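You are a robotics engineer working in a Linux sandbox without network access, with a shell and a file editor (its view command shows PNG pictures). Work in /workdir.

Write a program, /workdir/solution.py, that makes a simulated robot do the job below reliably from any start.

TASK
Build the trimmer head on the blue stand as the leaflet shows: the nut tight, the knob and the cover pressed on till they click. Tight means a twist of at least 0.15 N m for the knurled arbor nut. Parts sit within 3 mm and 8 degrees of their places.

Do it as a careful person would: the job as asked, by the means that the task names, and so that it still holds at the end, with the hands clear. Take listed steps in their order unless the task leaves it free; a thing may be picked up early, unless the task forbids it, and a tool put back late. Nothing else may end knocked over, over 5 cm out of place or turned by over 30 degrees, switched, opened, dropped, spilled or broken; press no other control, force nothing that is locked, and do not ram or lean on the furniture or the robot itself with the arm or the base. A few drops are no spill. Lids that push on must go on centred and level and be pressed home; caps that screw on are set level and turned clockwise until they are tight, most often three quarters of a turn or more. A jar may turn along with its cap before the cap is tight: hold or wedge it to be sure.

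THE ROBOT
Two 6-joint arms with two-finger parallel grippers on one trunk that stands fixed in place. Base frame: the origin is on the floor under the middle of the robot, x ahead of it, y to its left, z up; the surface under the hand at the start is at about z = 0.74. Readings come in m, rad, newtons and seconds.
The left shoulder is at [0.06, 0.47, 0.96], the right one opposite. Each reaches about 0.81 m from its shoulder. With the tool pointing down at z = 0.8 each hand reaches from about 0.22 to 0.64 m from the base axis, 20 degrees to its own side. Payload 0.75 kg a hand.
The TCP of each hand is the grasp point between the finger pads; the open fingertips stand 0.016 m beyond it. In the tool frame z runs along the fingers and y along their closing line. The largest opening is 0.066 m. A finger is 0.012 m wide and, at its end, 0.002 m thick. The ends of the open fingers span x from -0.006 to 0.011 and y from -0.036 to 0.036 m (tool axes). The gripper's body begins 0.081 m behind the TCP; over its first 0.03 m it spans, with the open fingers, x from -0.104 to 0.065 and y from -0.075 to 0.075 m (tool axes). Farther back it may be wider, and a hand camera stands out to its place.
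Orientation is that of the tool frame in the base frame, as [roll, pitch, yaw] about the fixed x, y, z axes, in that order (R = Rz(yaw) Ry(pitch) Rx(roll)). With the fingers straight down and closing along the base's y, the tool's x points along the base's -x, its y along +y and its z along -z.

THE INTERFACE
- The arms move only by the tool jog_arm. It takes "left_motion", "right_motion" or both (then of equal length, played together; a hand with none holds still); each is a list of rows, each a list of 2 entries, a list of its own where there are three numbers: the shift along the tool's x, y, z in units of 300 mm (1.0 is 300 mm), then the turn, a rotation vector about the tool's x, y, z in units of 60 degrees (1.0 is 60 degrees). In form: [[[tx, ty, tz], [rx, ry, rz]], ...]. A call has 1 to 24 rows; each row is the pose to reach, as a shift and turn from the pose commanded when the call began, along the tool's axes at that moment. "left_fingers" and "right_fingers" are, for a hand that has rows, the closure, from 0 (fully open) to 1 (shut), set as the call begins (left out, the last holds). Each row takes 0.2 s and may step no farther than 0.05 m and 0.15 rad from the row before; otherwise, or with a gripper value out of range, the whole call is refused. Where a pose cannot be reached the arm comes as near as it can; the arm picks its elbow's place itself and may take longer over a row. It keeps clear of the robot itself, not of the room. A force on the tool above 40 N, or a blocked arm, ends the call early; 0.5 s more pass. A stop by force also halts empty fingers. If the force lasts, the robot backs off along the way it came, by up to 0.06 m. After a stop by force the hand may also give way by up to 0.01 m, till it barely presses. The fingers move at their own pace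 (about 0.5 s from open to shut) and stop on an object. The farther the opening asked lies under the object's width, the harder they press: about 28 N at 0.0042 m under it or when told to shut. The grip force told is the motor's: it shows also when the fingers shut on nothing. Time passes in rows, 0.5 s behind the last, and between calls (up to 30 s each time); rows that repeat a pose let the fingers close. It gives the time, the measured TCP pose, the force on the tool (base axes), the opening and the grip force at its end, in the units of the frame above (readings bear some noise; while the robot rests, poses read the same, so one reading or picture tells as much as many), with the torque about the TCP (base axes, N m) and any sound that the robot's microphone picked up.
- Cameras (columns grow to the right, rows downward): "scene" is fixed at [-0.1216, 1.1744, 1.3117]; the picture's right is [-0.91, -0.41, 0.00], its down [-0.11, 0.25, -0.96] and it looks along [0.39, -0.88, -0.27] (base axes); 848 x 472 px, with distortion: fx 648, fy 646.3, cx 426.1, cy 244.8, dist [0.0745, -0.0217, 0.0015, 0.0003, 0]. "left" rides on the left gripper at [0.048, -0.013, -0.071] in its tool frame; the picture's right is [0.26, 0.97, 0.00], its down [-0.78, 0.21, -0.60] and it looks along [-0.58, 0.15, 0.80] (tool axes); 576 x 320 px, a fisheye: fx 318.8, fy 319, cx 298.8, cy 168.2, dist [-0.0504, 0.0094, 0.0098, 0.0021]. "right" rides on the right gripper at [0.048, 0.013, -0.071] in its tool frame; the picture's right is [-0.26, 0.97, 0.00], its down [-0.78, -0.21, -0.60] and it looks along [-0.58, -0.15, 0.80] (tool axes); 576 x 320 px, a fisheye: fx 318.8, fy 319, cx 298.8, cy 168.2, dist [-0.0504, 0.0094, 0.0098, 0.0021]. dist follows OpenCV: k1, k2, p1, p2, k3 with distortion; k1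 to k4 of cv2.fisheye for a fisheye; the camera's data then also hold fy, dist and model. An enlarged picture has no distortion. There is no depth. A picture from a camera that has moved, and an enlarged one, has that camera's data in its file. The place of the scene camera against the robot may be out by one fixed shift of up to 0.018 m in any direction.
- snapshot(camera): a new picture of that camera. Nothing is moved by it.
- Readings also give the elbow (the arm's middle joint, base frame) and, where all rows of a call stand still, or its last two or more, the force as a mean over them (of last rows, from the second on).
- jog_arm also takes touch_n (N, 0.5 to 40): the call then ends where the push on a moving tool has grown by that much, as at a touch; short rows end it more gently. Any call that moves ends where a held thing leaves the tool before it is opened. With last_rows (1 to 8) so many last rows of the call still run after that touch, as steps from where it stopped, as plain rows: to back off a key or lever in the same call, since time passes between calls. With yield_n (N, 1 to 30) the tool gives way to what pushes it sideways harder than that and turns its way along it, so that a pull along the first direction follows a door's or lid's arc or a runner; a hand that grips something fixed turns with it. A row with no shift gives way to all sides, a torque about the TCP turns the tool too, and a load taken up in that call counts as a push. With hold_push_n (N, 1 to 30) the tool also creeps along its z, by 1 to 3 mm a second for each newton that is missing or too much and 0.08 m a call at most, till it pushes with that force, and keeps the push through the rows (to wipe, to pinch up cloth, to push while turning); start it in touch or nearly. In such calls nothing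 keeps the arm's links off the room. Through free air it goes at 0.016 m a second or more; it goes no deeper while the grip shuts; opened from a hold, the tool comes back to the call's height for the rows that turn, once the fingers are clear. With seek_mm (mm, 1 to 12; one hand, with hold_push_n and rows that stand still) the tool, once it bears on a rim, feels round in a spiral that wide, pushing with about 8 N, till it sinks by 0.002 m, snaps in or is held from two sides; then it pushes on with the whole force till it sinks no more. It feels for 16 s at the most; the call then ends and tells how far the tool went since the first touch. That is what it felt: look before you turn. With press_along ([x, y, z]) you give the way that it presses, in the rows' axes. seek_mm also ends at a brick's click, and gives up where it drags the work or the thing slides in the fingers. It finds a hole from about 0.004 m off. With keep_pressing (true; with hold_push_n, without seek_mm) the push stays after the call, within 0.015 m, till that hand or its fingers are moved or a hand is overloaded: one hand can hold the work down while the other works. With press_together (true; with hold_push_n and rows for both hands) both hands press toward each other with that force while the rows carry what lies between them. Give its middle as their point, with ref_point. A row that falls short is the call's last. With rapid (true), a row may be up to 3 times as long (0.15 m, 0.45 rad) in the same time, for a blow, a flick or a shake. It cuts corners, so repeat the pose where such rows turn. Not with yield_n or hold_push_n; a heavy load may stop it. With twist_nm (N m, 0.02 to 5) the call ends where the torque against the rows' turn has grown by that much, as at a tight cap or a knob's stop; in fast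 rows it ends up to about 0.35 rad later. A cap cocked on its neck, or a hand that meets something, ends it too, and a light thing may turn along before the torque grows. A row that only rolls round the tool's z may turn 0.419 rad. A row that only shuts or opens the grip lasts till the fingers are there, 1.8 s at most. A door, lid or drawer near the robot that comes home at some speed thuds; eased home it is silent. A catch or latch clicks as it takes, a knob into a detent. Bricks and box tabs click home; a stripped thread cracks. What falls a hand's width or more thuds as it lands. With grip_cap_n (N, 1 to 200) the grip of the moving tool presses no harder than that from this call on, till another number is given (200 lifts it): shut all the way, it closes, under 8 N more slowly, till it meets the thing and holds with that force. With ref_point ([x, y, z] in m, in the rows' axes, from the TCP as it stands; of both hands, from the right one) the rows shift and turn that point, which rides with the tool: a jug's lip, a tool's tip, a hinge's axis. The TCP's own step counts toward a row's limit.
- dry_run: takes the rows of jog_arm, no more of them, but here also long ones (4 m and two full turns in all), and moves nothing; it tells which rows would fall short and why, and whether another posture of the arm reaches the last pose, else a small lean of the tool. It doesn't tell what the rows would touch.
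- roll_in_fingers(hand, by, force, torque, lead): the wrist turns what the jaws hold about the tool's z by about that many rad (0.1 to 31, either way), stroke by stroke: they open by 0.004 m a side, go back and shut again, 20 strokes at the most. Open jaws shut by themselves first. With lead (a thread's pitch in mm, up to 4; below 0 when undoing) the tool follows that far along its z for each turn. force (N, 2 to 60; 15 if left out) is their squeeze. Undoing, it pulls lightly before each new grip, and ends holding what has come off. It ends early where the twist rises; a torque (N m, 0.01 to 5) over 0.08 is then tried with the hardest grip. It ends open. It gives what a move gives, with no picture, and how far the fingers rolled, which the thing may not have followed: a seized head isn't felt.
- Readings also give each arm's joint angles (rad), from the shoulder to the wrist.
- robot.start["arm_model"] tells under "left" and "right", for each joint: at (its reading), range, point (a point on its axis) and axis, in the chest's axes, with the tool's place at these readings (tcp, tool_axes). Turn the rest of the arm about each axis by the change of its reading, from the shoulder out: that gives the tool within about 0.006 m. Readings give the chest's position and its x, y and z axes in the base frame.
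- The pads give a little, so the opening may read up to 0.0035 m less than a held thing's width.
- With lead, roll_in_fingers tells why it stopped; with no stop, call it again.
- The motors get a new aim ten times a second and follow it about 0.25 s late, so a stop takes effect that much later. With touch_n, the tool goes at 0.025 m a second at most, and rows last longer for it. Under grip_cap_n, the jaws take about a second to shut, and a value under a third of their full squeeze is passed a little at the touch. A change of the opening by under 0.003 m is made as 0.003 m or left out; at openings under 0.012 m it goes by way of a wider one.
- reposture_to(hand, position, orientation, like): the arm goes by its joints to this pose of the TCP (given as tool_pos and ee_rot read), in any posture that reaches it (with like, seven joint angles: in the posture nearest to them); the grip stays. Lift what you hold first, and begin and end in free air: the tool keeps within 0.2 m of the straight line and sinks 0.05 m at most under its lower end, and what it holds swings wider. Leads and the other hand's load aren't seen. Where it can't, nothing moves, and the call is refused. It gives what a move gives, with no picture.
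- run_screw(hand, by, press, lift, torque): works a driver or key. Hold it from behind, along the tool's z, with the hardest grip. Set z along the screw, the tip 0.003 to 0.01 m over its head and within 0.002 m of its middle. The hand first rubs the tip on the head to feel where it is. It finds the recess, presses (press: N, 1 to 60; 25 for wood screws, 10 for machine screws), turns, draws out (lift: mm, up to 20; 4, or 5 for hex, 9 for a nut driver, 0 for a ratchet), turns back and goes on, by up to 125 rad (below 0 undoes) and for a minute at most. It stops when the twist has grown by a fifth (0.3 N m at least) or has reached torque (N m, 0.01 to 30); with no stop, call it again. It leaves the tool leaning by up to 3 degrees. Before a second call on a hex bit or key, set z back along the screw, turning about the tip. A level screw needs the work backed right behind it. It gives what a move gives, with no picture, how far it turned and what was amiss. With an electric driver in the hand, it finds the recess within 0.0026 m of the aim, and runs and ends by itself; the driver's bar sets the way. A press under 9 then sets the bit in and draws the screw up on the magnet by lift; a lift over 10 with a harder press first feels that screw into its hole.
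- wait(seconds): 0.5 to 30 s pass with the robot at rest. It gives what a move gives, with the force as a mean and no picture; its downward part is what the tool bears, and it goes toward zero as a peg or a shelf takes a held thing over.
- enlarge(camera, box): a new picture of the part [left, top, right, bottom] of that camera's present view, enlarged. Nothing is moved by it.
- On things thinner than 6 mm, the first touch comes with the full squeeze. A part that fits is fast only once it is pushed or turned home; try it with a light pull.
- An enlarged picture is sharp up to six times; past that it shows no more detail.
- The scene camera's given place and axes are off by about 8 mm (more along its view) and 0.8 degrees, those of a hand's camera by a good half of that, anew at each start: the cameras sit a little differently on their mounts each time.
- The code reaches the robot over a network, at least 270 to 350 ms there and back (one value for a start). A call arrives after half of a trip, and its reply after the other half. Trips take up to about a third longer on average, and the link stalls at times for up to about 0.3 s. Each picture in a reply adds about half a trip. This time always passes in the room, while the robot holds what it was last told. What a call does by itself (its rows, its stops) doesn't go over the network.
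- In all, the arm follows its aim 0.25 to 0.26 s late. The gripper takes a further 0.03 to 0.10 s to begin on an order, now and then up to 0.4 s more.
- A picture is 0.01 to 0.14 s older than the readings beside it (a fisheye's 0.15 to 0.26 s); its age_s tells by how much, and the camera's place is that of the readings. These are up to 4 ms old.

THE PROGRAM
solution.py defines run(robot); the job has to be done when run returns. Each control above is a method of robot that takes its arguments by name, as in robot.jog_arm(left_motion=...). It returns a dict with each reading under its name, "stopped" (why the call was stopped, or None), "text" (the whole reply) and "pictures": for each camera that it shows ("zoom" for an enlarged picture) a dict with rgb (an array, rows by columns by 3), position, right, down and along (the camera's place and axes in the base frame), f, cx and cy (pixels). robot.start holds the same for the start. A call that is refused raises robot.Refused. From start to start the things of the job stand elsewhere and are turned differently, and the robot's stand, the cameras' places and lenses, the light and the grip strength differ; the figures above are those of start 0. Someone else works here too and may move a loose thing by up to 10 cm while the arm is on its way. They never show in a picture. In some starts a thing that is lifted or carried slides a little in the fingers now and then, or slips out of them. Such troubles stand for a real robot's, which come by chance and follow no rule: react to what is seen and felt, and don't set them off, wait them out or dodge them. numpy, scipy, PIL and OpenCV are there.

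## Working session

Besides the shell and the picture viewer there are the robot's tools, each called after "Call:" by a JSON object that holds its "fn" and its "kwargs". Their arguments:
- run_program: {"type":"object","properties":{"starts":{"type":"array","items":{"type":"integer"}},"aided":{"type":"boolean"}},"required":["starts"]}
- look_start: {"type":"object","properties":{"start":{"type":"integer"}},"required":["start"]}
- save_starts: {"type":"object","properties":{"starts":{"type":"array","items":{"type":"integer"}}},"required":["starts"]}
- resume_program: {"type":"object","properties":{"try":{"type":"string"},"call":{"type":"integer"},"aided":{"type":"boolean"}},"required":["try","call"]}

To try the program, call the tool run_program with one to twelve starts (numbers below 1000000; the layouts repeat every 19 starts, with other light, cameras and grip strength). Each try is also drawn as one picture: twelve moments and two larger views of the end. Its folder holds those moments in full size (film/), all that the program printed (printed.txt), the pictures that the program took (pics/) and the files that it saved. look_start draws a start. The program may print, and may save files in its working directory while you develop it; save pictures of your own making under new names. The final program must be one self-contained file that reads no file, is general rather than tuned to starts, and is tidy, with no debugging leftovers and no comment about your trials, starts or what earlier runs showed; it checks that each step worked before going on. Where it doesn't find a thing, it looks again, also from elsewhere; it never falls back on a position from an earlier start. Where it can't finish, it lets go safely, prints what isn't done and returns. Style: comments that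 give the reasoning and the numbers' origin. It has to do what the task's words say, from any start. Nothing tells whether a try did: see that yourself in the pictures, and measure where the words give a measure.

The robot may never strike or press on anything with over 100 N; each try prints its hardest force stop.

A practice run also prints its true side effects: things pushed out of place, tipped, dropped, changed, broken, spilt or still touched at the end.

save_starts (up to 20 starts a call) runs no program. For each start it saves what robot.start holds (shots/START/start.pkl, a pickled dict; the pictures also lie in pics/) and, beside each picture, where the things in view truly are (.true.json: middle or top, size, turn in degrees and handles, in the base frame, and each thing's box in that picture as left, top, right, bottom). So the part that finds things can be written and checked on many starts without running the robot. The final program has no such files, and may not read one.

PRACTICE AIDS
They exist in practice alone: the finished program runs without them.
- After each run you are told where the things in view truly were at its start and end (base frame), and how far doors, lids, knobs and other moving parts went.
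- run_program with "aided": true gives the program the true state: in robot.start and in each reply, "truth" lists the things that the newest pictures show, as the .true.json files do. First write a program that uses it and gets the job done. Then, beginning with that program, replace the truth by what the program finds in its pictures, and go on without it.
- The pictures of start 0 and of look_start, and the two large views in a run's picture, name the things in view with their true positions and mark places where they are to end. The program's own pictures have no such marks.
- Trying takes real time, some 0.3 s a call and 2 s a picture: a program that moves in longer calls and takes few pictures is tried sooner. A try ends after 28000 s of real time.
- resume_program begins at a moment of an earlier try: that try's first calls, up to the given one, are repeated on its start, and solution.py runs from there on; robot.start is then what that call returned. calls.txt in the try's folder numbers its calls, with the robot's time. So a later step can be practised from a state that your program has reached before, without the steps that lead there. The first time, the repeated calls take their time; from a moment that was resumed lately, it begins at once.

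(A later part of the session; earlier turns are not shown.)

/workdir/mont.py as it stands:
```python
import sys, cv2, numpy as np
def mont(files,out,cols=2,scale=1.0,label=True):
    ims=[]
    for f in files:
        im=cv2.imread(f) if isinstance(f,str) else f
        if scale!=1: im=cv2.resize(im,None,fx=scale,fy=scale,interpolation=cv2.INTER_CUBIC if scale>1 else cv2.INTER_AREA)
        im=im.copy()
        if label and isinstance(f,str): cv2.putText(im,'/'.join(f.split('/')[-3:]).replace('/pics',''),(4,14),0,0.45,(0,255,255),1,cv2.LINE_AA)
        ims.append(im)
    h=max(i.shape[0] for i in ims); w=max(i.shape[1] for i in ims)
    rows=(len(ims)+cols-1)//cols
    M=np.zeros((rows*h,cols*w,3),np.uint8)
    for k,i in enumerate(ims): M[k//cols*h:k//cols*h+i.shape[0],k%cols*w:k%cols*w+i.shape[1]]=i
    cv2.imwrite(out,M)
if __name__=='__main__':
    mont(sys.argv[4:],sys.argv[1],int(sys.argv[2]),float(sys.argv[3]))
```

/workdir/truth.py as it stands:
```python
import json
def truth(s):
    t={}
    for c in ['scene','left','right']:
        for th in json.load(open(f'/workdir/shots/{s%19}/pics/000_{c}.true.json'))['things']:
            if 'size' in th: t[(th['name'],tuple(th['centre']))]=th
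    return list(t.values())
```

```bash
cd /workdir && cat src/70_*
```

```text
# --------------------------------------------------------------- what lies on the bench

LEAFLET = [HOUSING, WASHER, NUT, EYELET, EYELET, SPRING, SPOOL, KNOB, COVER]
RIVALS = {NUT: [EYELET], EYELET: [NUT], WASHER: [SPRING]}   # whose picture a model may also fit
# The stand is looked at from these (distance, turn, lean), which move every joint.
CALIBRATION_VIEWS = [(0.26, 0, 0), (0.22, -1.1, -0.15), (0.24, -0.6, 0.2),
                     (0.22, 0, -0.4), (0.24, 0.6, 0.2), (0.22, 1.1, -0.15)]


class Thing:
    """A part, or the stand with what sits on it, and where it was last seen."""

    def __init__(self, shape):
        self.shape = shape
        self.T = self.near = None   # its pose, or while that is unknown, a point near it
        self.ends = 0.0             # the evidence so far that an eyelet's ends are as T has them
        self.fast = False           # it has clicked, or is tight
        self.failures = 0           # to seat it with the present grip
        self.missed = []            # hand poses at which it could not be gripped

    @property
    def middle(self):
        return self.shape.middle(self.T)

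    def lose(self, T):
        self.T, self.near, self.ends = None, self.shape.middle(T), 0.0

    def told_apart(self, T, before, view, screens):
        """Of the poses that look like T, the one that agrees with the pose before. An eyelet's
        ends differ only by small chamfers, so all views of it are heard on which is which."""
        shape = self.shape
        if shape is EYELET:
            T = shape.flipped(T) if T[:3, 2] @ before[:3, 2] < 0 else T
            tumbled = between(T[:3, 2], before[:3, 2]) > 40 * DEG
            self.ends = 0.8 * self.ends * (not tumbled) + end_evidence(view, shape, T, screens)
            if self.ends < 0:
                T, self.ends = shape.flipped(T), -self.ends
        return T if shape.either_end else shape.nearest(T, before)


class Bench:
    """Finds the things with the hand cameras, and keeps the hands clear of them."""

    def __init__(self, robot):
        self.arms = [Arm(robot, side) for side in ("left", "right")]
        self.busy = None            # the arm that is not parked
        self.head = Thing(Head([(STAND, np.eye(4))]))
        self.loose = [Thing(shape) for shape in LEAFLET]
        self.boards, self.battens = [], []
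        self.outline = np.zeros((0, 3))     # points round all that was seen of the work

    @property
    def holder(self):
        return next((arm for arm in self.arms if arm.load), None)

    def lying(self):
        return [thing for thing in [self.head] + self.loose if all(thing is not arm.load for arm in self.arms)]

    def known(self, but=None):
        return [(thing.shape, thing.T) for thing in self.lying() if thing.T is not None and thing is not but]

    def terrain(self, but=None, more=()):
        return Terrain([*self.boards, *self.battens, *self.known(but), *more], self.outline)

    def on_head(self, point):
        return self.head.T is not None and norm((point - self.head.middle)[:2]) < STAND.radius + 0.01

    def levels(self, thing, point):
        """The heights on which a thing that is seen near this point may rest."""
        if thing is self.head:
            return [TABLE]
        if self.on_head(point):
            return list(TABLE + np.arange(0, self.head.shape.height + 0.004, 0.008))
        return [TABLE, BOARD_TOP] + [BOARD_TOP + BATTEN.height] * (thing.shape is WASHER)

    def note(self, thing, T):
        thing.T = T
        rim = np.array([thing.shape.radius * flat(k * np.pi / 6) for k in range(12)])
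        self.outline = np.vstack([self.outline, thing.middle + rim])

    # --- getting about

    def nearest_arm(self, point):
        return min(self.arms, key=lambda arm: (arm.load is not None, arm.distance(point)))

    def park(self):
        if self.busy:
            self.busy.travel(self.busy.parked(), self.terrain())
        self.busy = None

    def move(self, arm, T):
        """One arm works at a time; the other waits by its shoulder."""
        if self.busy is not arm:
            self.park()
        self.busy = arm
        arm.travel(T, self.terrain())

    def hover(self, arm, T):
        """Moves to T, or as far above it as is needed to be clear of everything."""
        self.move(arm, arm.drawn_in(raised(T, arm.headroom(T[None], self.terrain())[0]), 0.585))
        if not arm.load:
            arm.grip(OPEN)

    # --- finding

    def get_bearings(self):
        """Finds the stand and calibrates both arms on it."""
        sightings, fingers, stay = [], {}, 0
        for arm in self.arms:
            fingers[arm] = self.find_fingers(arm)
            for distance, turn, lean in CALIBRATION_VIEWS * 3:
                if self.head.T is None:
                    self.find_stand(arm)
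                    stay += 1
                self.hover(arm, arm.gaze(self.head.middle, distance, turn, lean))
                view = arm.look(self.head.middle, 0.09)
                # Before its calibration an arm may be wrong by 3 cm.
                ray = unit(self.head.middle - view.eye[:3, 3])
                guesses = [shift(*ray * error) @ self.head.T for error in np.linspace(-0.03, 0.03, 13)]
                fit = search(view, STAND, guesses, 0.04, (0.02, 0.06), arm.screens())
                if fit.score < STAND.sure:
                    self.head.lose(self.head.T)
                    continue
                sightings.append((arm, arm.q, inv(view.eye) @ fit.T, stay))
                misfits = calibrate(sightings, fingers)
                self.outline = self.outline[:0]
                self.note(self.head, arm.eye() @ sightings[-1][2])
                good = [s for s, misfit in zip(sightings, misfits) if misfit < 1.6 * MM]
                if sum(s[0] is arm for s in good) >= len(CALIBRATION_VIEWS):
                    sightings = good
                    break
            else:
                raise Trouble(f"the {arm.side} camera's views of the stand do not agree")
        calibrate(sightings, fingers)

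    def find_fingers(self, arm):
        """The black fingers need a light background, so the hand tries several places."""
        for y in 0.13, 0.2, 0.05, 0.27:
            self.hover(arm, pose(hand_down(0.35 * arm.mirror, 0.2), (0.33, -y * arm.mirror, TABLE + 0.29)))
            fit = fit_fingers(arm)
            if fit.score > 0.4:
                return fit.T
        raise Trouble(f"the {arm.side} camera does not make out its fingers")

    def find_stand(self, arm):
        """Scans the middle of the table, with an arm that need not be calibrated yet."""
        targets = [np.array([x, y, TABLE]) for x in (0.45, 0.33) for y in (0, -0.2, 0.2)]
        for target in [self.head.near] * (self.head.near is not None) + targets:
            self.hover(arm, arm.gaze(target, 0.42, off=0.36))
            clues = sorted(arm.glance().clues(STAND), key=lambda clue: 0.6 * norm(clue[1] - target) - clue[0])
            for _, point in clues[:2]:
                view = arm.look(point, 0.11)
                fit = identify(view, self.head.shape, point, 0.05, TABLE + np.linspace(-0.045, 0.045, 11), arm.screens())
                if fit.score > STAND.sure and fit.count > 150:
                    return self.note(self.head, fit.T)
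        raise Trouble("the stand is nowhere to be seen")

    def glance_at(self, point, turn, distance=0.38):
        arm = self.nearest_arm(point)
        self.hover(arm, arm.gaze(np.r_[point[:2], TABLE], distance, turn, -0.15, off=0.42))
        return arm.glance()

    def survey(self):
        """Finds the boards, which lie to either side of the stand, and then the parts."""
        glances = []
        for side in 1, -1:
            target = self.head.middle + [0, 0.22 * side, 0]
            for turn in 0, -0.7, 0.7:
                glances.append(self.glance_at(target, turn))
                self.boards = [board for board in find_boards(glances) if norm(board[1][:3, 3] - self.head.middle) < 0.45]
                target = next((T[:3, 3] for _, T in self.boards if norm(T[:3, 3] - target) < 0.25), target)
        self.outline = np.vstack([self.outline] + [apply(T, shape.skin[::41]) for shape, T in self.boards])
        self.follow_clues(glances)
        for shape, T in self.known():
            if shape is WASHER and shape.middle(T)[2] > BOARD_TOP + 5 * MM and self.boards:
                board, at = min(self.boards, key=lambda board: norm(board[1][:3, 3] - T[:3, 3]))
                along = heading(at[:, np.argmax(board.boxes[0][1][:2])])
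                self.battens = [(BATTEN, shift(*T[:2, 3], BOARD_TOP) @ spin(along))]
        return True

    def find_missing(self):
        """Looks where a lost thing was last seen, then all over the work, from ever other sides."""
        for thing in self.lying():
            targets = [T[:3, 3] for _, T in self.boards]
            targets += [np.mean(self.outline, 0) + [x, y, 0] for x in (-0.08, 0.08) for y in (0, -0.35, 0.35)]
            for turn, target in product((0, -0.9, 0.9), [thing.near] * (thing.near is not None) + targets):
                if thing.T is None:
                    self.follow_clues([self.glance_at(target, turn)])
            if thing.T is None:
                raise Trouble(f"the {thing.shape.name} is nowhere to be seen")

    def follow_clues(self, glances):
        """Takes a close look at the likeliest patches of each missing thing's colour."""
        terrain = self.terrain()

        def promise(thing, strength, point):
            astray = max(terrain.outside[terrain.cells(point)] - 0.04, 0)
            nearby = 0 if thing.near is None else max(0.2 - norm((point - thing.near)[:2]), 0)
            return strength - 3 * astray + nearby

        # Big things first: once they are known, they give no false clues to small ones.
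        for thing in sorted(self.lying(), key=lambda thing: -thing.shape.radius):
            clues = [(promise(thing, *clue), clue[1]) for glance in glances if thing.T is None
                     for clue in glance.clues(thing.shape, self.known())]
            if thing.T is None and thing.near is not None and self.on_head(thing.near):
                clues.append((0.15, self.head.T[:3, 3] + 0.045 * UP))    # grey on grey gives no clue
            tried = []
            for chance, point in sorted(clues, key=lambda clue: -clue[0]):
                if thing.T is not None or chance < 0.02 or len(tried) > len(glances) // 2 + 2:
                    break
                if all(norm(point - other) > 0.015 for other in tried):
                    tried.append(point)
                    self.examine(thing, point)

    def examine(self, thing, point):
        arm, shape = self.nearest_arm(point), thing.shape
        self.hover(arm, arm.gaze(point, 0.17 + shape.extent))
        radius, levels = max(0.025, 0.85 * shape.radius), self.levels(thing, point)
        view, screens = arm.look(point, shape.extent + radius), arm.screens() + self.known()
        fit = identify(view, shape, point, radius, levels, screens)
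        others = self.known()
        if self.head.T is not None:
            others += [(member, self.head.T @ T) for member, T in self.head.shape.members]
        if fit.score < shape.sure or any(other.colour == shape.colour and
                                         norm(other.middle(T) - shape.middle(fit.T)) < 0.009 for other, T in others):
            return
        middle = shape.middle(fit.T)
        if all(identify(view, rival, middle, 0.006, levels, screens).evidence < fit.evidence
               for rival in RIVALS.get(shape, ())):
            self.note(thing, settled(view, shape, fit.T, levels[:3], screens))

    # --- looking again

    def see(self, arm, thing, radius):
        """Measures a thing's pose anew from where the arm is; someone may have moved it."""
        shape, levels, others = thing.shape, self.levels(thing, thing.middle), self.known(thing)
        if thing is self.head:
            shape = Head(shape.members, [(guest, inv(thing.T) @ T) for guest, T in others if self.on_head(T[:3, 3])])
        view, screens = arm.look(shape.middle(thing.T), shape.extent + radius), arm.screens() + others
        fit = search(view, shape, [thing.T], radius, (0.004, 0.05), screens)
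        fit = best_turned(view, shape, fit, screens, 12)
        if fit.score < shape.sure + 0.15:
            anew = identify(view, shape, shape.middle(thing.T), radius + 0.015, levels, screens)
            fit = anew if anew.score > fit.score + 0.05 else fit
        if fit.score < shape.sure - 0.08:
            thing.lose(thing.T)
            raise Trouble(f"the {shape.name} is not where it was")
        T = thing.told_apart(fit.T, thing.T, view, screens)
        self.note(thing, settled(view, shape, T, levels[:3], screens))

    def see_member(self, arm, shape):
        """Measures where a part that has some play sits on the stand."""
        head = self.head.shape
        T = self.head.T @ head.place(shape)
        rest = [(member, at) for member, at in head.members if member is not shape]
        screens = arm.screens() + [(member, self.head.T @ at) for member, at in rest]
        view = arm.look(shape.middle(T), shape.extent + 0.004)
        fit = search(view, shape, [T], 3 * MM, (MM, 0.02), screens)
        if fit.score > shape.sure:
            self.head.shape = Head(rest + [(shape, inv(self.head.T) @ fit.T)])

    def see_held(self, arm):
        """Measures how the part lies in the fingers; it may have slid, or swung between the pads."""
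        shape, T = arm.load.shape, arm.tips() @ arm.hold
        view, screens = arm.look(shape.middle(T), shape.extent + 0.008), arm.screens()[:1]
        pivot = arm.tips() @ shift(z=-4 * MM)
        guesses = [pivot @ pose(rot([0, angle, 0]), (0, 0, z)) @ inv(pivot) @ T
                   for angle in np.linspace(-0.6, 0.6, 13) for z in (0, 4 * MM)]
        fit = search(view, shape, [T], 4 * MM, (2 * MM, 0.05), screens)
        if fit.score < shape.sure + 0.2:
            fit = max(fit, search(view, shape, guesses, 8 * MM, (3 * MM, 0.08), screens), key=lambda f: f.evidence)
        if fit.score > shape.sure - 0.15:
            arm.hold = inv(arm.tips()) @ arm.load.told_apart(fit.T, T, view, screens)

    def inspect(self, thing, radius=0.015):
        arm = self.nearest_arm(thing.middle)
        on_head = self.on_head(thing.middle)
        if on_head and self.busy and not self.busy.load and self.busy.distance(thing.middle) < 0.66:
            arm = self.busy
        self.hover(arm, arm.gaze(self.head.middle, 0.22, lean=-0.1) if on_head else
                   arm.gaze(thing.middle, 0.17 + thing.shape.extent))
        if on_head and thing is not self.head:
            before = self.head.T
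            self.see(arm, self.head, 0.015)
            thing.T = self.head.T @ inv(before) @ thing.T
        self.see(arm, thing, radius)

    def see_before(self, arm, thing, T, back):
        """Looks at a thing from as near to the hand's working pose T as has it in sight, so that
        the arm's errors are the same in seeing and in working."""
        poses = np.array([T @ shift(z=-back - more) for more in (0, 0.03, 0.06, 0.1)] + [arm.gaze(thing.middle, 0.2)])
        poses = np.array([arm.drawn_in(at, 0.585) for at in lifted(poses, arm.headroom(poses, self.terrain()))])
        camera = inv(arm.tips()) @ arm.eye()
        free = free_pixels(arm.lens, camera, [(Fingers(OPEN), np.eye(4))])
        points = apply(thing.T, thing.shape.lumps[0][::5])
        seen = sampled(free, np.array([fisheye(arm.lens, at @ camera, points) for at in poses])).mean(1)
        away = np.linalg.norm((poses - T)[:, :3, 3], axis=1) + [0, 0, 0, 0, 0.2]
        self.hover(arm, poses[np.argmax(np.minimum(seen, 0.7) - away + arm.postures(poses)[2])])
        self.see(arm, thing, 0.008)
```

```bash
cd /workdir && cat src/80_*; cat dev/log.py; cat build.sh ed.py lg.sh
```

```text
# --------------------------------------------------------------------------- the job

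REACH = 0.572           # up to here from its shoulder, a hand can stand upright over the nut
NUT_HOME = 38 * MM      # the nut's height on the stand when it bears on the washer
PITCH = 1.5 * MM
SNAPPING = KNOB, COVER
TIGHT = 0.15            # N m, from the task


class Job(Bench):
    """Each step tells whether its aim is reached; else it does the next thing toward it."""

    def __init__(self, robot):
        super().__init__(robot)
        self.home = None        # the stand's place, once it has been drawn from there

    def build(self):
        for arm in self.arms:
            arm.start_up()
        self.get_bearings()
        self.survey()
        for _ in range(len(LEAFLET) + 3):
            if not self.loose:
                return self.persist(self.push_stand_back)
            if self.loose[0].shape in (HOUSING, NUT):
                self.persist(self.draw_stand_near)
            self.persist(self.mount)
        raise Trouble("parts that were mounted keep coming off")

    def persist(self, step):
        troubles = []
        for _ in range(18):
            try:
                self.find_missing()
                if step():
                    return
            except Trouble as trouble:
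                troubles.append(trouble)
                if len(troubles) > 7:
                    raise
        raise Trouble("it does not come right")

    def give_up(self):
        """Puts down what a hand holds, on a free spot if there is one, and takes the hands away."""
        for _ in range(3):
            with suppress(Trouble):
                if self.holder:
                    self.carry(self.holder.load, [])
                return self.park()

    # --- parts

    def seats(self, shape):
        how = HANDLING[shape]
        seat = self.head.T @ self.head.shape.place(how.on) @ shift(z=how.z * MM)
        seats = [seat]
        if shape is EYELET:
            filled = [self.head.T @ T for member, T in self.head.shape.members if member is EYELET]
            seats = [slot for slot in (seat @ shift(SLOT), seat @ shift(-SLOT))
                     if all(norm((slot - T)[:3, 3]) > 0.02 for T in filled)]
        return seats if shape.round else seats + [seat @ spin(np.pi) for seat in seats]

    def seat_for(self, shape, T):
        return shape.nearest(min(self.seats(shape), key=lambda seat: norm((seat - T)[:3, 3])), T)

    def mount(self):
        """Brings the leaflet's next part to its seat, and sees that it is there."""
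        part, shape = self.loose[0], self.loose[0].shape
        for later in self.loose[1:]:
            if later not in self.lying() or norm((later.middle - self.head.middle)[:2]) < HOUSING.radius:
                self.carry(later, [])
                return False
        if not self.holder:
            if shape is HOUSING and not self.on_head(part.middle):
                self.inspect(self.head)     # the housing in the hand will hide the key
            self.inspect(part)
            seat = self.seat_for(shape, part.T)
            if shape is NUT:
                seat = raised(seat, NUT_HOME - HANDLING[NUT].z * MM)
            *aside, high = part.middle - shape.middle(seat)
            # The fits leave under 2 mm of play; the rest is for the error of seeing.
            in_line = norm(aside) < 3.5 * MM and norm(gap(seat, part.T)[3:]) < 7 * DEG
            down = abs(high) < (6 if shape in SNAPPING else 2.8) * MM
            if in_line and down and (part.fast or shape not in (NUT, *SNAPPING)):
                self.loose.remove(part)
                sits = seat if shape in (WASHER, NUT) else part.T
                self.head.shape = Head(self.head.shape.members + [(shape, inv(self.head.T) @ sits)])
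                return True
            if in_line and down and shape in SNAPPING:
                arm = self.take(part, Plan(self.arms, shape, self.terrain(part), [seat]))
                self.snap_on(arm)
                return False
            if in_line and shape is NUT and high < 12 * MM:
                self.tighten(part, min(high, 9 * MM))
                return False
            if in_line and shape is SPOOL and high < 0:
                self.doubt(SPRING)      # without it the spool sits 5 mm lower
                return False
        self.carry(part, self.seats(shape))
        return False

    def doubt(self, shape):
        """Counts a part that was mounted as loose again, so that it is looked at anew."""
        part, head = Thing(shape), self.head.shape
        part.T = self.head.T @ head.place(shape)
        self.head.shape = Head([member for member in head.members if member[0] is not shape])
        self.loose.insert(0, part)

    def carry(self, part, seats, keep_free=()):
        """Takes the part one stage on its way: to a seat, or to a spot where it is gripped anew."""
        plan = Plan(self.arms, part.shape, self.terrain(part, keep_free), seats)
        if not self.holder:
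            part.failures *= self.on_head(part.middle)
            self.take(part, plan).rise(0.045)
        arm = self.holder
        self.see_held(arm)
        T, seating = plan.put(arm, may_seat=part.failures < 2)
        if seating:
            part.failures += 1
            self.insert(arm, T @ arm.hold)
        else:
            self.set_down(arm, T @ arm.hold)

    def take(self, part, plan):
        """Grips a part where it lies, and gives the arm."""
        arm, grasp, T = plan.pick(part.T, self.terrain(part), part.missed)
        shape, G, before = part.shape, inv(part.T) @ T, part.T
        self.see_before(arm, part, T, 0.045)
        now = shape.nearest(part.T, before)
        if norm(gap(before, now)[3:]) > 8 * DEG:
            raise Trouble(f"the {shape.name} lies otherwise than it seemed to")
        T = now @ G
        part.missed.append(T)
        arm.grip(grasp.opening)
        entry = apply(part.T, shape.skin)[:, 2].max() - T[2, 3] + 2 * MM
        self.move(arm, raised(T, entry + 7 * MM))
        # Where the tips are to graze the ground, they are let down till they feel it.
        grazing = self.terrain(part).room(T[None], Fingers(grasp.opening).skin, 1)[0] < MM
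        if arm.lower(T, floor=-(4 if grazing else 0.5) * MM, entry=entry) > 2.5 * MM:
            raise Trouble(f"the fingers met something on their way to the {shape.name}")
        arm.grip(0)
        # The pads give, so the opening may read up to 3.5 mm less than the part's width.
        if not max(grasp.width - 4 * MM, 1.5 * MM) < arm.width < grasp.width + 2 * MM:
            arm.grip(grasp.opening)
            raise Trouble(f"the fingers did not close on the {shape.name} as planned")
        arm.load, arm.grasp, arm.hold, arm.clicks = part, grasp, inv(arm.tips()) @ part.T, 0
        arm.hold[1, 3] = inv(G)[1, 3]       # the fingers centre it
        part.fast, part.missed = False, []
        return arm

    def let_go(self, arm, play):
        part, arm.load = arm.load, None
        part.T = arm.tips() @ arm.hold
        arm.grip(arm.grasp.width + play)
        arm.rise(0.025)

    def set_down(self, arm, place):
        shape = arm.load.shape
        self.move(arm, raised(place, 0.012) @ inv(arm.hold))
        self.see_held(arm)
        arm.lower(place @ inv(arm.hold), shape.middle(arm.hold), floor=-4 * MM)
        self.let_go(arm, arm.grasp.opening - arm.grasp.width)

    def view_seat(self, arm, T):
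        """Looks at the head from as near to T as the part in the hand leaves it in sight."""
        free = free_pixels(arm.lens, arm.eye(), arm.screens())
        skin = self.head.shape.skin
        points = apply(self.head.T, skin[::len(skin) // 300])
        poses = np.array([arm.drawn_in(shift(*aside * flat(k * np.pi / 6) + above * UP) @ T, 0.58)
                          for aside in (0, 0.03, 0.06, 0.09, 0.12) for k in range(12) for above in (0, 0.04)])
        poses = lifted(poses, arm.headroom(poses, self.terrain()))
        poses = poses[arm.postures(poses)[2]]
        camera = inv(arm.tips()) @ arm.eye()
        seen = sampled(free, np.array([fisheye(arm.lens, at @ camera, points) for at in poses])).mean(1)
        away = np.linalg.norm((poses - T)[:, :3, 3], axis=1)
        self.hover(arm, poses[np.argmax(np.minimum(seen, 0.55) - 1.5 * away)])
        self.see(arm, self.head, 0.012)
        base = HANDLING[arm.load.shape].on
        if base is not STAND:
            self.see_member(arm, base)

    def insert(self, arm, place):
        part, shape = arm.load, arm.load.shape
        entry = HANDLING[shape].entry * MM
        self.view_seat(arm, raised(place, entry + 0.02) @ inv(arm.hold))
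        seat = self.seat_for(shape, place)
        for _ in range(2):
            hold = arm.hold
            self.move(arm, raised(seat, entry + 7 * MM) @ inv(hold))
            self.see_held(arm)
            if norm(gap(hold, arm.hold) / np.repeat([2 * MM, 1.5 * DEG], 3)) < 1:
                break
        T = seat @ inv(arm.hold)
        foot = apply(inv(T), shape.middle(seat) - UP * shape.height / 2)
        # Where the fingers would land before the part does, it is let go to slide home.
        floor = max(1.5 * MM - self.terrain().room(T[None], Fingers(arm.grasp.width + RELEASE).skin, 1)[0], -2 * MM)
        arm.clicks = 0
        height = arm.lower(T, foot, floor, 3, entry)
        for turn in 2, -2, 4, -4:
            if shape is HOUSING and 2 * MM < height < 7 * MM:       # it sits on top of the key
                height = arm.lower(seat @ spin(turn * DEG) @ inv(arm.hold), foot, floor, 1, entry)
        if height > max(floor + 2.2 * MM, HANDLING[shape].guided * MM):
            arm.rise(entry + 0.01 - height)
            raise Trouble(f"the {shape.name} stops {height / MM:.0f} mm above its seat")
        if shape in SNAPPING:
            self.snap_on(arm)
        else:
            self.let_go(arm, RELEASE)
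        part.T = seat

    def snap_on(self, arm):
        part = arm.load
        with suppress(Trouble):
            arm.press()
        part.fast = arm.clicks > 0
        if arm.load:
            self.let_go(arm, RELEASE)

    def tighten(self, nut, loose):
        """Runs the nut down by loose, till the twist rises, and then pulls it tight. Those last
        strokes are short, since fingers that slip for long roll off the nut."""
        arm = self.nearest_arm(self.head.middle)

        def on_nut():
            height = NUT_HOME + max(loose, 0) + 4 * MM
            return pose(hand_down(arm.bearing(self.head.middle)), self.head.T[:3, 3] + height * UP)

        self.hover(arm, raised(on_nut(), 0.07))
        self.see(arm, self.head, 0.008)
        arm.grip(0.032)
        self.move(arm, raised(on_nut(), 0.021))
        if arm.lower(on_nut(), entry=0.014) > 2.5 * MM:
            raise Trouble("the fingers met something on their way to the nut")
        stops = 0
        # The thread may take some turns late, so this goes on past the reckoned number of turns.
        while stops < 2 and loose > -4 * PITCH:
            angle = 1.6 if stops else np.clip(2 * np.pi * loose / PITCH + 0.6, 2.8, 5.4)
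            turned, resisted = arm.stroke(on_nut()[:3, 3], angle, twist_nm=TIGHT)
            loose, stops = loose - max(turned, 1) * PITCH / (2 * np.pi), (stops + 1) * resisted
        # After such a stop the hand swings back and loosens the nut, so the last stroke has none.
        arm.stroke(on_nut()[:3, 3], 1.2)
        nut.fast = stops == 2
        nut.T = NUT.centred(nut.T[:3, :3], self.head.T[:3, 3] + (NUT_HOME + max(loose, 0) + NUT.height / 2) * UP)
        arm.rise(0.025)

    # --- the stand

    def draw_stand_near(self):
        """The nut can only be turned by an upright hand, so a far stand is drawn nearer first.
        It weighs more than a hand may lift, and slides on the table."""
        if not self.holder and min(arm.distance(self.head.middle) for arm in self.arms) < REACH:
            return True
        way, in_the_way = self.stand_way()
        if self.holder or in_the_way:
            part = self.holder.load if self.holder else in_the_way[0]
            if not self.holder:
                self.inspect(part)
            self.carry(part, [], [(LANE, shift(*share * way) @ self.head.T) for share in (0, 0.5, 1)])
            return False
        self.inspect(self.head)
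        grasps = grasps_of(STAND)
        if len(self.head.shape.members) > 1:    # the housing covers the hub, so by the stud
            grasps = [Grasp(raised(grasp.G, 21 * MM), 0.01, 0.024, 0) for grasp in grasps]
        starts = self.head.T @ TURNS
        poses = starts[:, None] @ np.array([grasp.G for grasp in grasps])
        # The pads creep off the hub when they are pulled edgewise, so pulling flat is preferred.
        cost = (handling_costs(self.arms, self.terrain(), starts, grasps)
                + handling_costs(self.arms, self.terrain(self.head), shift(*way) @ starts, grasps)
                - 2 * np.abs(poses[..., :3, 1] @ unit(way))[..., None])
        if np.isinf(cost.min()):
            raise Trouble("the stand is out of reach")
        start, index, side = np.unravel_index(cost.argmin(), cost.shape)
        arm, T = self.arms[side], poses[start, index]
        edgewise = np.cross(T[:3, 1], UP)
        self.shove(arm, shift(*-4 * MM * (edgewise @ unit(way)) * edgewise) @ T, grasps[index].opening, 0, way)
        return False

    def stand_way(self):
        """The best shift that brings the stand within reach, and the parts that lie in its way."""
        here, terrain = self.head.T[:3, 3], self.terrain()
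        ways = np.mgrid[-0.25:0:0.01, -0.2:0.2:0.01, 0:1].reshape(3, -1).T
        distances = np.array([arm.distance(here + ways) for arm in self.arms])
        near = distances.min(0) < REACH - 0.02
        ways, lengths = ways[near], np.linalg.norm(ways[near], axis=1)
        # Short, within the other arm's reach too, and not toward the table's edge.
        cost = lengths + np.maximum(distances.max(0)[near] - 0.61, 0) + 4 * terrain.outside[terrain.cells(here + ways)]

        def gaps(shape, T):
            points = (apply(T, shape.skin[::13]) - here) * [1, 1, 0]
            ahead = points @ ways.T / lengths
            aside = (points ** 2).sum(1)[:, None] - ahead ** 2 + np.maximum(ahead - lengths, 0) ** 2
            return np.sqrt(np.where(ahead > 0, np.abs(aside), 1).min(0)) - STAND.radius

        for board in self.boards:
            cost += np.interp(gaps(*board), [0, 0.004, 0.015], [1, 0.05, 0])
        rooms = [gaps(part.shape, part.T) if part in self.lying() else 1 + 0 * cost for part in self.loose]
        best = np.argmin(cost + np.interp(rooms, [0.0059, 0.006, 0.025], [0.08, 0.02, 0]).sum(0))
        return ways[best], [part for part, room in zip(self.loose, rooms) if room[best] < 0.006]

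    def push_stand_back(self):
        """Returns the stand to its place, with the open fingers against its rim."""
        if self.home is None or norm(self.home - self.head.T[:3, 3]) < 0.025:
            return True
        self.inspect(self.head)
        back, terrain, options = self.home - self.head.T[:3, 3], self.terrain(), []
        for arm, turn, lean in product(self.arms, np.linspace(-0.8, 0.8, 9), (0.45, 0.32, 0.2, 0.1, 0)):
            along = flat(heading(back) + turn)
            # The open fingers touch the rim when their tips are 62 mm from the stand's axis.
            T = pose(hand_down(heading(along), lean), self.head.T[:3, 3] - 0.072 * along + 4.5 * MM * UP)
            way = (0.01 + back @ along) * along
            cost = arm.strain(np.array([T, shift(*way) @ T])).max() + terrain.cost(T[None], OPEN)[0] + 10 * abs(turn)
            options.append((cost, arm, T, way))
        cost, arm, T, way = min(options, key=lambda option: option[0])
        if np.isinf(cost):
            raise Trouble("there is no room to push the stand back")
        self.shove(arm, T, OPEN, OPEN, way)
        return False

    def shove(self, arm, T, opening, holding, way):
        """Sets the fingers on the stand at T, slides it, and looks how far it has come."""
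        planned = self.head.T[:3, 3]
        self.see_before(arm, self.head, T, 0.07)
        before = self.head.T
        T = shift(*before[:3, 3] - planned) @ T
        if self.home is None:
            self.home = before[:3, 3]
        arm.grip(opening)
        self.move(arm, raised(T, 0.019))
        if arm.lower(T, entry=0.011) > 3.5 * MM:
            raise Trouble("the fingers met something on their way to the stand")
        arm.grip(holding)
        self.head.T = shift(*arm.drag(way)) @ before
        arm.grip(opening)
        if holding:
            arm.line_to(shift(*-6 * MM * unit(way)) @ arm.tips())
        arm.rise(0.03)
        self.inspect(self.head, 0.035)


def run(robot):
    job = Job(robot)
    try:
        job.build()
        job.park()
    except (Trouble, robot.Refused) as trouble:
        left = ", ".join(part.shape.name for part in job.loose) or "the stand's return to its place"
        print(f"Not done: {left}. Last trouble: {trouble}")
        with suppress(robot.Refused):
            job.give_up()

# ---- dev logging
import time as _t, traceback as _tb, pickle as _pk
np.set_printoptions(precision=1,suppress=True,linewidth=200)
CAP=2300
class _S: n=0; t=0; truth={}; view=None; k=0; f=None; fits=[]; job=None; pic=0; line=''; text=''
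def _log(*a): print(f'[{_S.n} {_S.t:.0f}]',*a,file=_S.f,flush=True)
def _say(s): _S.line+=' '+s; _log('##',s)
def _mm(d): return np.r_[d[:3]*1e3,d[3:]/DEG]
class _Spy:
    def __init__(s,robot): s.r=robot; s.upd(robot.start)
    def upd(s,r):
        _S.t=r.get('time_s',_S.t); seen={}
        for t in r.get('truth') or []: seen.setdefault(t['name'].split()[-1],[]).append(t)
        _S.truth.update(seen)
    def __getattr__(s,n):
        f=getattr(s.r,n)
        if n in('start','Refused'): return f
        def g(*a,**k):
            if _S.t>CAP: raise RuntimeError('time cap')
            r=f(*a,**k); _S.n+=1; s.upd(r)
            x=[l for l in r['text'].split('\n') if l.startswith('heard')]
            if r['stopped'] or x: _log('  STOP/HEARD',r['stopped'],x)
            return r
        return g
def _err(shape,T):
    ts=_S.truth.get(shape.name)
    if not ts or T is None: return ''
    m=STAND.middle(T) if shape.name=='stand' else shape.middle(T)
    t=min(ts,key=lambda t:norm(m-t['centre'])); return f"err {(m-t['centre'])*1e3} tilt {between(T[:3,2],UP)/DEG:.0f}/{t['tilt']} yaw {heading(T[:,0])/DEG:.0f}/{t['yaw']:.0f}"
def _overlay(tag,shape,T,sc):
    v=_S.view; im=v.rgb[:,:,::-1].copy(); P,D=seen_edges(v,shape,T,sc)
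    if len(P):
        uv,n=outline(v,T,P,D); o,c=v.crossings(uv,n,3); ok=(c*np.exp(-.5*(o/1.3)**2)).max(1)>.4
        for p,k in zip(uv,ok): cv2.circle(im,tuple(np.round(p*8).astype(int)),12,(0,255,0) if k else (0,0,255),-1,cv2.LINE_AA,3)
    for c,w in(((0,0,0),4),((0,255,255),2)): cv2.putText(im,f'{_S.n} {tag}',(4,26),0,.9,c,w,cv2.LINE_AA)
    cv2.imwrite(f'o_{_S.n:04d}.jpg',im,[1,85])
    _pk.dump(dict(eye=v.eye,f=v.f,c=v.centre,T=T,name=shape.name,pic=_S.pic,sc=[(getattr(s,'half',s.name),t) for s,t in sc]),open(f'o_{_S.n:04d}.pkl','wb'))
def _wrap(cls,name,pre=None,post=None):
    f=getattr(cls,name)
    def g(*a,**k):
        st=pre(*a,**k) if pre else None; r=None
        try: r=f(*a,**k); return r
        finally:
            if post: post(st,r,*a,**k)
    setattr(cls,name,g)
_search=search
def search(view,shape,guesses,radius,spreads,screens=(),tries=4):
    f=_search(view,shape,guesses,radius,spreads,screens,tries); _S.fits.append((shape,f,screens)); return f
def _flush():
    if _S.view is not None and _S.fits:
        sh,f,sc=max([x for x in _S.fits if x[0] is _S.fits[0][0]],key=lambda x:x[1].score)
        _overlay(f'{sh.name} {f.score:.2f}',sh,f.T,sc)
    s=' '.join(f'{x[0].name[:3]}{x[1].score:.2f}/{x[1].count}' for x in _S.fits); _S.fits=[]; return s
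def _looked(st,r,*a,**k): _S.view=r; _S.pic+=1
def _prelook(*a,**k):
    s=_flush()
    if s: _log('  fits',s)
_wrap(Arm,'look',_prelook,_looked)
def _gl(st,r,*a): _S.pic+=1; _log('  glance pic',_S.pic)
_wrap(Arm,'glance',_prelook,_gl)
_cal=calibrate
def calibrate(s,f):
    m=_cal(s,f); _log('  calib',_flush(),m*1e3); return m
_wrap(Bench,'see',lambda s,a,t,r:t.T,lambda T,r,s,a,t,rad:_log('  see',a.side[0],_flush(),'d',_mm(gap(T,t.T)) if t.T is not None else 'LOST',_err(t.shape,t.T),'ends %.0f'%t.ends if t.ends else ''))
_wrap(Bench,'examine',None,lambda T,r,s,t,p:_log('  examine',p*1e3,_flush(),'NO' if t.T is None else _err(t.shape,t.T) or 'yes'))
_wrap(Bench,'see_member',lambda s,a,sh:s.head.shape.place(sh),lambda T,r,s,a,sh:_log('  member',_flush(),'d',_mm(gap(T,s.head.shape.place(sh)))))
_wrap(Bench,'see_held',lambda s,a:a.hold,lambda T,r,s,a:_log('  held',_flush(),'d',_mm(gap(T,a.hold)),'w %.1f'%(a.width*1e3),_err(a.load.shape,a.tips()@a.hold) if a.load else ''))
def _d(arm,T): q,st,_=arm.postures(T[None]); return f'{arm.side[0]}{between(-T[:3,2],UP)/DEG:.0f}'
_wrap(Plan,'pick',None,lambda st,r,p,*x:r and _say(f'{p.shape.name[:3]}:{_d(r[0],r[2])}'+{.018:'F',.02:'E'}.get(round(r[1].width,4),'')))
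_wrap(Job,'insert',lambda s,a,p:_say('>'+_d(a,p@inv(a.hold))[1:]))
_wrap(Job,'set_down',lambda s,a,p:_say('_'+_d(a,p@inv(a.hold))[1:]))
_wrap(Job,'tighten',lambda s,n,l:_say(f'T{l*1e3:.1f}'))
_wrap(Job,'shove',lambda s,a,T,o,h,way:_say(f'shove{_d(a,T)}{(way[:2]*1e3).astype(int)}'),lambda st,r,s,*a:s.head.T is not None and s.home is not None and _log('  dragged',(s.head.T[:3,3]-s.home)*1e3))
def _mounted(st,r,s):
    if r:
        sh,T=s.head.shape.members[-1]; _log('MOUNTED',sh.name,T[:3,3]*1e3,'tilt %.1f yaw %.1f'%(between(T[:3,2],UP)/DEG,heading(T[:,0])/DEG)); _S.line+='+'
_wrap(Job,'mount',None,_mounted)
_wrap(Bench,'survey',None,lambda st,r,s:_log('  boards',[(np.array(b.boxes[0][1][:2])*2,T[:2,3]*1e3,round(heading(T[:,0])/DEG)) for b,T in s.boards],[(t['centre'],t['yaw']) for t in _S.truth.get('board',[])]))
def _sunk(st,r,a,T,p,depth,sway,turns): _S.text+=' |%s F%.0f'%((apply(a.tips(),p)-apply(T,p))*1e3,a.force[2])+'*'*(turns>1)
_wrap(Arm,'sink',None,_sunk)
def _low(st,r,a,*x,**k): _log('  lower',_S.text); _S.text=''
_wrap(Arm,'lower',None,_low)
_wrap(Arm,'travel',None,lambda st,r,a,T,t:_log('  travel',a.side[0],T[:3,3]*1e3,'miss',_mm(gap(T,a.tips()))[:3],'drift',(a.drift*1e3).round()))
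_wrap(Arm,'grip',None,lambda st,r,a,o,**k:o==0 and _log('  grip %.1f'%(a.width*1e3),a.ff,a.force))
_wrap(Arm,'roll',None,lambda st,r,a,an,ax,*x,**k:_log('  roll %.1f q %.2f'%(an,a.q[5]*a.mirror),r,(a.tips()[:3,3]-ax)*1e3,'M',(a.moment*100).round(),'w %.1f'%(a.width*1e3)))
def _stk(st,r,a,p,an,**tw):
    if _S.truth: a.robot.snapshot(camera=a.side); _S.pic+=1; _log('  stroke',r and r[1],_S.truth['nut'][0]['yaw'],_S.truth['nut'][0]['centre'][2])
_wrap(Arm,'stroke',None,_stk)
_wrap(Arm,'read',None,lambda st,r,a,rep:setattr(a,'ff',rep[a.side+'_finger_force']))
_wrap(Arm,'anchor',lambda a,q:(a.tips(),_S.t),lambda st,r,a,q:_log('  anchor',_mm(gap(st[0],a.tips())),'%.1f s'%(_S.t-st[1])))
_wrap(Job,'doubt',lambda s,sh:_say('DOUBT'))
_V=[0]
def _von(*a,**k): _V[0]=1
def _voff(*a,**k): _V[0]=0
_wrap(Arm,'press',_von,_voff); _wrap(Arm,'drag',_von,_voff)
_wrap(Arm,'play',None,lambda st,r,a,*x,**k:_V[0] and _log('    tips',a.tips()[:3,3]*1e3,'F',a.force,'w %.1f'%(a.width*1e3)))
def _tinit(s,m): Exception.__init__(s,m); _say(f'!{_S.n} {m.split(":")[-1][4:30]}!')
Trouble.__init__=_tinit
_run=run
def run(robot):
    _S.f=open('log.txt','w'); c=_t.process_time()
    try: _run(_Spy(robot))
    except Exception: print(''.join(_tb.format_exc().splitlines(True)[-7 if _S.t<CAP else -1:])); _log(_tb.format_exc())
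    _log('LINE',_S.line); import re; print(re.sub(r' \w\w\w:[lr]\d+ >\d+( T9.0)?\+','+',_S.line),f'T={_S.t:.0f} n={_S.n} cpu={_t.process_time()-c:.0f}')
#!/bin/bash
# build.sh [dev main] : concatenates the sources into solution.py
cd /workdir; cat src/*.py "$@" > solution.py; python3 -c "import ast;ast.parse(open('solution.py').read())"
def sub(f,a,b,n=1):
    import glob
    f=glob.glob('/workdir/src/'+f+'*')[0]
    s=open(f).read(); assert s.count(a)==n,(f,a,s.count(a)); open(f,'w').write(s.replace(a,b))

def between(f,a,b,new):
    import glob
    f=glob.glob('/workdir/src/'+f+'*')[0]; s=open(f).read(); i=s.index(a); j=s.index(b,i); open(f,'w').write(s[:i]+new+s[j:])
#!/bin/bash
# lg.sh run start from to [exclude regex]
awk -F'[][ ]' -v a=$3 -v b=$4 '$2>=a && $2<=b' runs/$1_start$2/log.txt | grep -v -E "${5:-travel}" | sed 's/  */ /g; s/\[ /[/g; s/ \]/]/g' | cut -c1-${W:-170}
```

```bash
cd /workdir && cat dv.py | head -70; W=200 ./lg.sh 034 212 575 600; W=200 ./lg.sh 034 217 740 760
```

```text
"""dev helpers"""
import glob,json,pickle,cv2,numpy as np,sys,time
np.set_printoptions(precision=4,suppress=True,linewidth=170)
from mont import mont
from truth import truth
def load_src(upto='99'):
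    g={}
    src=''.join(open(f).read() for f in sorted(glob.glob('/workdir/src/*.py')) if f.split('/')[-1][:2]<=upto)
    open('/tmp/src_all.py','w').write(src)
    exec(compile(src,'/tmp/src_all.py','exec'),g); return g
globals().update({k:v for k,v in load_src().items() if not k.startswith('__')})
def pic(path):
    d=json.load(open(path.replace('.png','.json'))); d['rgb']=cv2.imread(path)[:,:,::-1].copy(); return d
def eye_of(d):
    return pose(Rotation.from_matrix(np.array([d['right'],d['down'],d['along']]).T).as_matrix(),d['position'])
def view(run,n):
    d=pic(glob.glob(f'/workdir/runs/{run}*/pics/{n:03d}_zoom.png')[0]); return View(d,eye_of(d))
def draw(v,items,scale=1,text='',gain=1):
    im=cv2.resize(np.clip(v.rgb[:,:,::-1].astype(float)*gain,0,255).astype(np.uint8),None,fx=scale,fy=scale,interpolation=cv2.INTER_CUBIC)
    for it in items:
        sh,T=it[:2]; sc=it[2] if len(it)>2 else ()
        P,D=seen_edges(v,sh,T,sc)
        if not len(P): continue
        uv,n=outline(v,T,P,D); o,c=v.crossings(uv,n,3); ok=(c*np.exp(-.5*(o/1.3)**2)).max(1)>.4
        for p,k in zip(uv,ok): cv2.circle(im,tuple(np.round(((p+.5)*scale-.5)*8).astype(int)),10,(0,255,0) if k else (0,0,255),-1,cv2.LINE_AA,3)
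    cv2.putText(im,text,(4,16),0,.5,(0,255,255),1,cv2.LINE_AA)
    return im
def shape_fit(make,par,obs,free=None,rounds=(6,4,3,3),screens=None):
    """obs: list of [view,T]; fits dimensions and poses together"""
    from scipy.optimize import least_squares
    par=dict(par); free=free or list(par)
    for reach in rounds:
        sh=make(**par); data=[]
        for i,ob in enumerate(obs):
            v,T=ob[:2]; sc=ob[2] if len(ob)>2 else ()
            T=ob[1]=refine(v,sh,T,firmness(.02,.2,.2 if sh.fold else 1e-3,T[:3,2]),sc,(reach,3)).T
            eye=apply(inv(T),v.eye[:3,3])/MM; P,D=sh.edges(eye); Pv,_=seen_edges(v,sh,T,sc)
            idx=np.array([np.abs(P*MM-p).sum(1).argmin() for p in Pv])
            uv,n=outline(v,T,P[idx]*MM,D[idx]); o,c=v.crossings(uv,n,reach)
            like=c*np.exp(-.5*(o/(reach/2))**2); k=like.argmax(1); r=np.arange(len(k))
            dP=[]
            for f in free:
                p2=dict(par); p2[f]+=1e-4; P2=make(**p2).edges(eye)[0]
                dP.append((P2-P)[idx]/1e-4 if len(P2)==len(P) else 0*P[idx])
            data.append((v,T,P[idx],np.array(dP),uv+n*o[r,k][:,None],n,np.sqrt(like[r,k])))
        m=len(free)
        def res(x):
            out=[x[:m]*2]
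            for i,(v,T,P,dP,tg,n,w) in enumerate(data):
                d=x[m+6*i:m+6*i+6]; Q=P+np.tensordot(x[:m],dP,1)
                out+=[((v.project(apply(nudged(T,d*1e-3),Q*MM))-tg)*n).sum(1)*w,d*1e-3,[0 if sh.fold else d[3:]@T[:3,2]*100]]
            return np.concatenate(out)
        s=least_squares(res,np.zeros(m+6*len(obs)),loss='soft_l1',f_scale=.7)
        for f,d in zip(free,s.x): par[f]+=d
        for i,ob in enumerate(obs): ob[1]=nudged(ob[1],s.x[m+6*i:m+6*i+6]*1e-3)
    sd=np.sqrt(np.diag(np.linalg.pinv(s.jac.T@s.jac)))[:m]
    print(', '.join(f'{f}={par[f]:.2f}(±{e:.2f})' for f,e in zip(free,sd)))
    return par
import inspect
def defaults(f): return {k:v.default for k,v in inspect.signature(f).parameters.items()}
def dataset(name,runs='007'):
    out=[]
    for f in sorted(glob.glob(f'/workdir/runs/{runs}_*/data.pkl')):
        data,model=pickle.load(open(f,'rb'))
        for d in data:
            if d['name']==name:
                p=dict(d['pic']); p['rgb']=cv2.imdecode(p['rgb'],1); d['v']=View(p,eye_of(p)); d['run']=f.split('/')[-2]; d['model']=model; out.append(d)
    return out
def tpose(t,h):
    return pose(rot(UP*t['yaw']*DEG),np.array(t['centre'])-[0,0,h*MM/2])
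[575 1299] tips [338.5 -42.9 747.9] F [-7. -4.7 1.2] w 65.8
[576 1300] tips [339.4 -40.7 747.6] F [-12.5 -8.7 6.8] w 66.1
[577 1302] tips [339.5 -40.6 747.3] F [-17.9 -13.4 8.8] w 66.1
[578 1303] tips [353.2 -41. 747.1] F [-10.3 1.1 -0.2] w 66.1
[579 1305] tips [357.7 -40.8 746.4] F [-15.7 -4.2 2.] w 66.1
[580 1306] tips [376.8 -45.6 745.9] F [-10.9 -2.9 -0.8] w 66.1
[581 1308] tips [394.3 -44.2 745.8] F [-15. -8.2 1.7] w 66.1
[582 1309] tips [409. -40.8 745.8] F [-16.3 -8.9 2.3] w 66.1
[583 1311] tips [409. -40.6 745.8] F [2.2 3.1 0.1] w 66.1
[587 1317] ## !587 stand is not where it was!
[587 1317] see r sta0.29/676 sta0.29/670 d LOST 
[589 1321] glance pic 125
[591 1324] examine [436. -58. 745.] sta0.18/669 NO
[596 1338] glance pic 127
[598 1342] examine [486. 10. 745.] sta0.11/529 NO
[740 1672] tips [381. -46.2 744.9] F [-15.7 -10.1 5.1] w 66.0
[741 1673] tips [394.9 -42.2 744.1] F [-16.7 -10.9 3.5] w 66.0
[742 1674] tips [406.2 -38.2 743.4] F [-16.9 -12.5 6.1] w 66.0
[743 1676] tips [415.3 -34.3 742.1] F [-18. -10.7 4.4] w 66.0
[744 1677] tips [423.8 -33.3 742.1] F [-18.8 -8.9 3.7] w 66.0
[745 1679] tips [429.4 -32.2 743.1] F [-17.2 -8. 2.] w 66.0
[746 1680] tips [428.3 -32.7 742.9] F [1.8 2. -1.4] w 65.8
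[750 1686] ## !750 stand is not where it was!
[750 1686] see r sta0.38/679 sta0.40/687 d LOST 
[752 1690] glance pic 155
[754 1693] examine [456. -42. 745.] sta0.19/674 NO
[756 1698] glance pic 157
[758 1702] examine [512. -66. 745.] sta0.20/572 NO
```

```bash
cd /workdir && W=260 ./lg.sh 034 217 195 270 "travel|anchor"
```

```text
[196 453] see l nut0.81/152 d [0.2 0. 0. -0. 0. -0.] err [1.5 3. 0.3] tilt 0/0 yaw 0/-124 
[196 453] ## nut:l20
[198 457] see l nut0.78/154 d [0.9 -0.1 -0.2 0. -0. 0.] err [2.4 2.9 0.2] tilt 0/0 yaw 0/-124 
[210 485] lower |[-0.6 0.2 19.8] F0 |[0.4 0.1 18.7] F2 |[0.9 -0.2 15.8] F1 |[-2.5 1.5 10.1] F1 |[0.9 0.2 9.6] F1 |[-0.5 -0.9 6.7] F1 |[1.1 -0.3 6.4] F1 |[-0.6 -0.1 1.7] F2 |[0.4 0.5 1.7] F2 |[-0.5 0. -1.1] F2
[211 487] grip 18.7 33.1 [-0.7 0.2 0.2]
[213 489] held nut0.72/131 d [0.6 -0.4 0.7 0.1 0.4 -0.] w 18.7 err [2.3 3.5 -1.] tilt 1/1 yaw 0/-124
[213 489] ## >20
[215 494] see l sta0.68/321 sta0.68/321 d [0.1 0.1 0.2 0.1 -0. -0.2] err [4.1 2.3 0.3] tilt 0/0 yaw 85/-96 
[217 497] held nut0.71/130 d [0. 0. -0. -0.1 -0. 0.] w 18.7 err [2.9 2.3 0.6] tilt 0/0 yaw 18/-106
[224 515] lower |[-1.8 0.9 9.5] F-1 |[-0.6 0.4 9.8] F-1 |[0.3 0.5 7.8] F1 |[-0.7 1.1 4.4] F1 |[-0.6 0.4 2.2] F2 |[-0.9 -0.3 0.] F7 |[-0.8 -0.4 0.] F7
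[229 522] see l sta0.73/695 sta0.73/695 d [-0.3 -0.1 -0.2 -0.1 0.1 0.1] err [3.8 2.3 0.1] tilt 0/0 yaw 85/-96 
[230 522] see l nut0.79/144 d [-1. 0.5 1.6 0.1 -0.2 -0.] err [2.8 2.9 2.] tilt 0/0 yaw 18/-107 
[230 522] ## T9.0
[235 540] see r sta0.75/440 sta0.75/440 d [0.1 0.7 0.1 0. -0.1 -0.3] err [3.8 3. 0.1] tilt 0/0 yaw 85/-96 
[243 560] lower |[0.6 0.2 18.5] F-1 |[-0.5 0.3 16.2] F1 |[-0.3 0. 11.3] F1 |[-1.9 -1.7 7.2] F2 |[-0.5 0.2 4.2] F2 |[-0.6 -0.5 0.1] F1
[244 562] roll -2.7 q -2.70 True [-0.4 0.1 0.3] M [2. -2. -11.] w 32.0
[245 564] grip 18.5 33.2 [1.7 2.2 -0.9]
[246 568] roll 2.7 q 2.69 True [0.3 -0.1 1.3] M [-3. -5. 11.] w 18.7
[248 570] stroke False -55.0 0.795
[249 574] roll -2.7 q -2.70 True [0.3 -0.4 -1.7] M [-7. 5. -5.] w 28.6
[250 576] grip 18.5 33.0 [0. -0.3 -0.9]
[251 580] roll 2.7 q 2.70 True [0.7 -0. 1.] M [-4. 7. 4.] w 18.5
[253 582] stroke False -6.0 0.795
[254 586] roll -2.7 q -2.70 True [-0.7 -1.8 -1.4] M [7. -3. -11.] w 28.6
[255 588] grip 18.7 32.8 [-2.9 -3. -1.]
[256 591] roll 2.7 q 2.70 True [3.5 0.6 3.6] M [1. -7. 8.] w 18.7
[258 593] stroke False -116.0 0.783
[259 597] roll -2.7 q -2.70 True [0.5 -0.7 -0.2] M [6. 1. -7.] w 27.8
[260 599] grip 9.1 33.1 [-5.9 -6.6 0.7]
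[260 599] ## !260 fingers missed the nut!
[261 599] stroke None -116.0 0.783
[266 610] see r sta0.70/676 sta0.70/676 d [-0.5 -1.1 -0.8 -0.2 0. 0.2] err [3.4 2. -0.7] tilt 0/0 yaw 85/-96 
[267 610] see r nut0.16/152 nut0.58/130 nut0.35/126 d [17.5 27. -12.2 0.1 -0. -17.7] err [1.9 1. 0.9] tilt 0/180 yaw -0/-116 
[267 610] ## nut:r20
[269 619] see r nut0.61/153 nut0.61/154 nut0.57/16 d [0.7 0.8 -0.4 -0. 0.1 -0.] err [2.6 1.7 0.5] tilt 0/180 yaw -0/-116 
```

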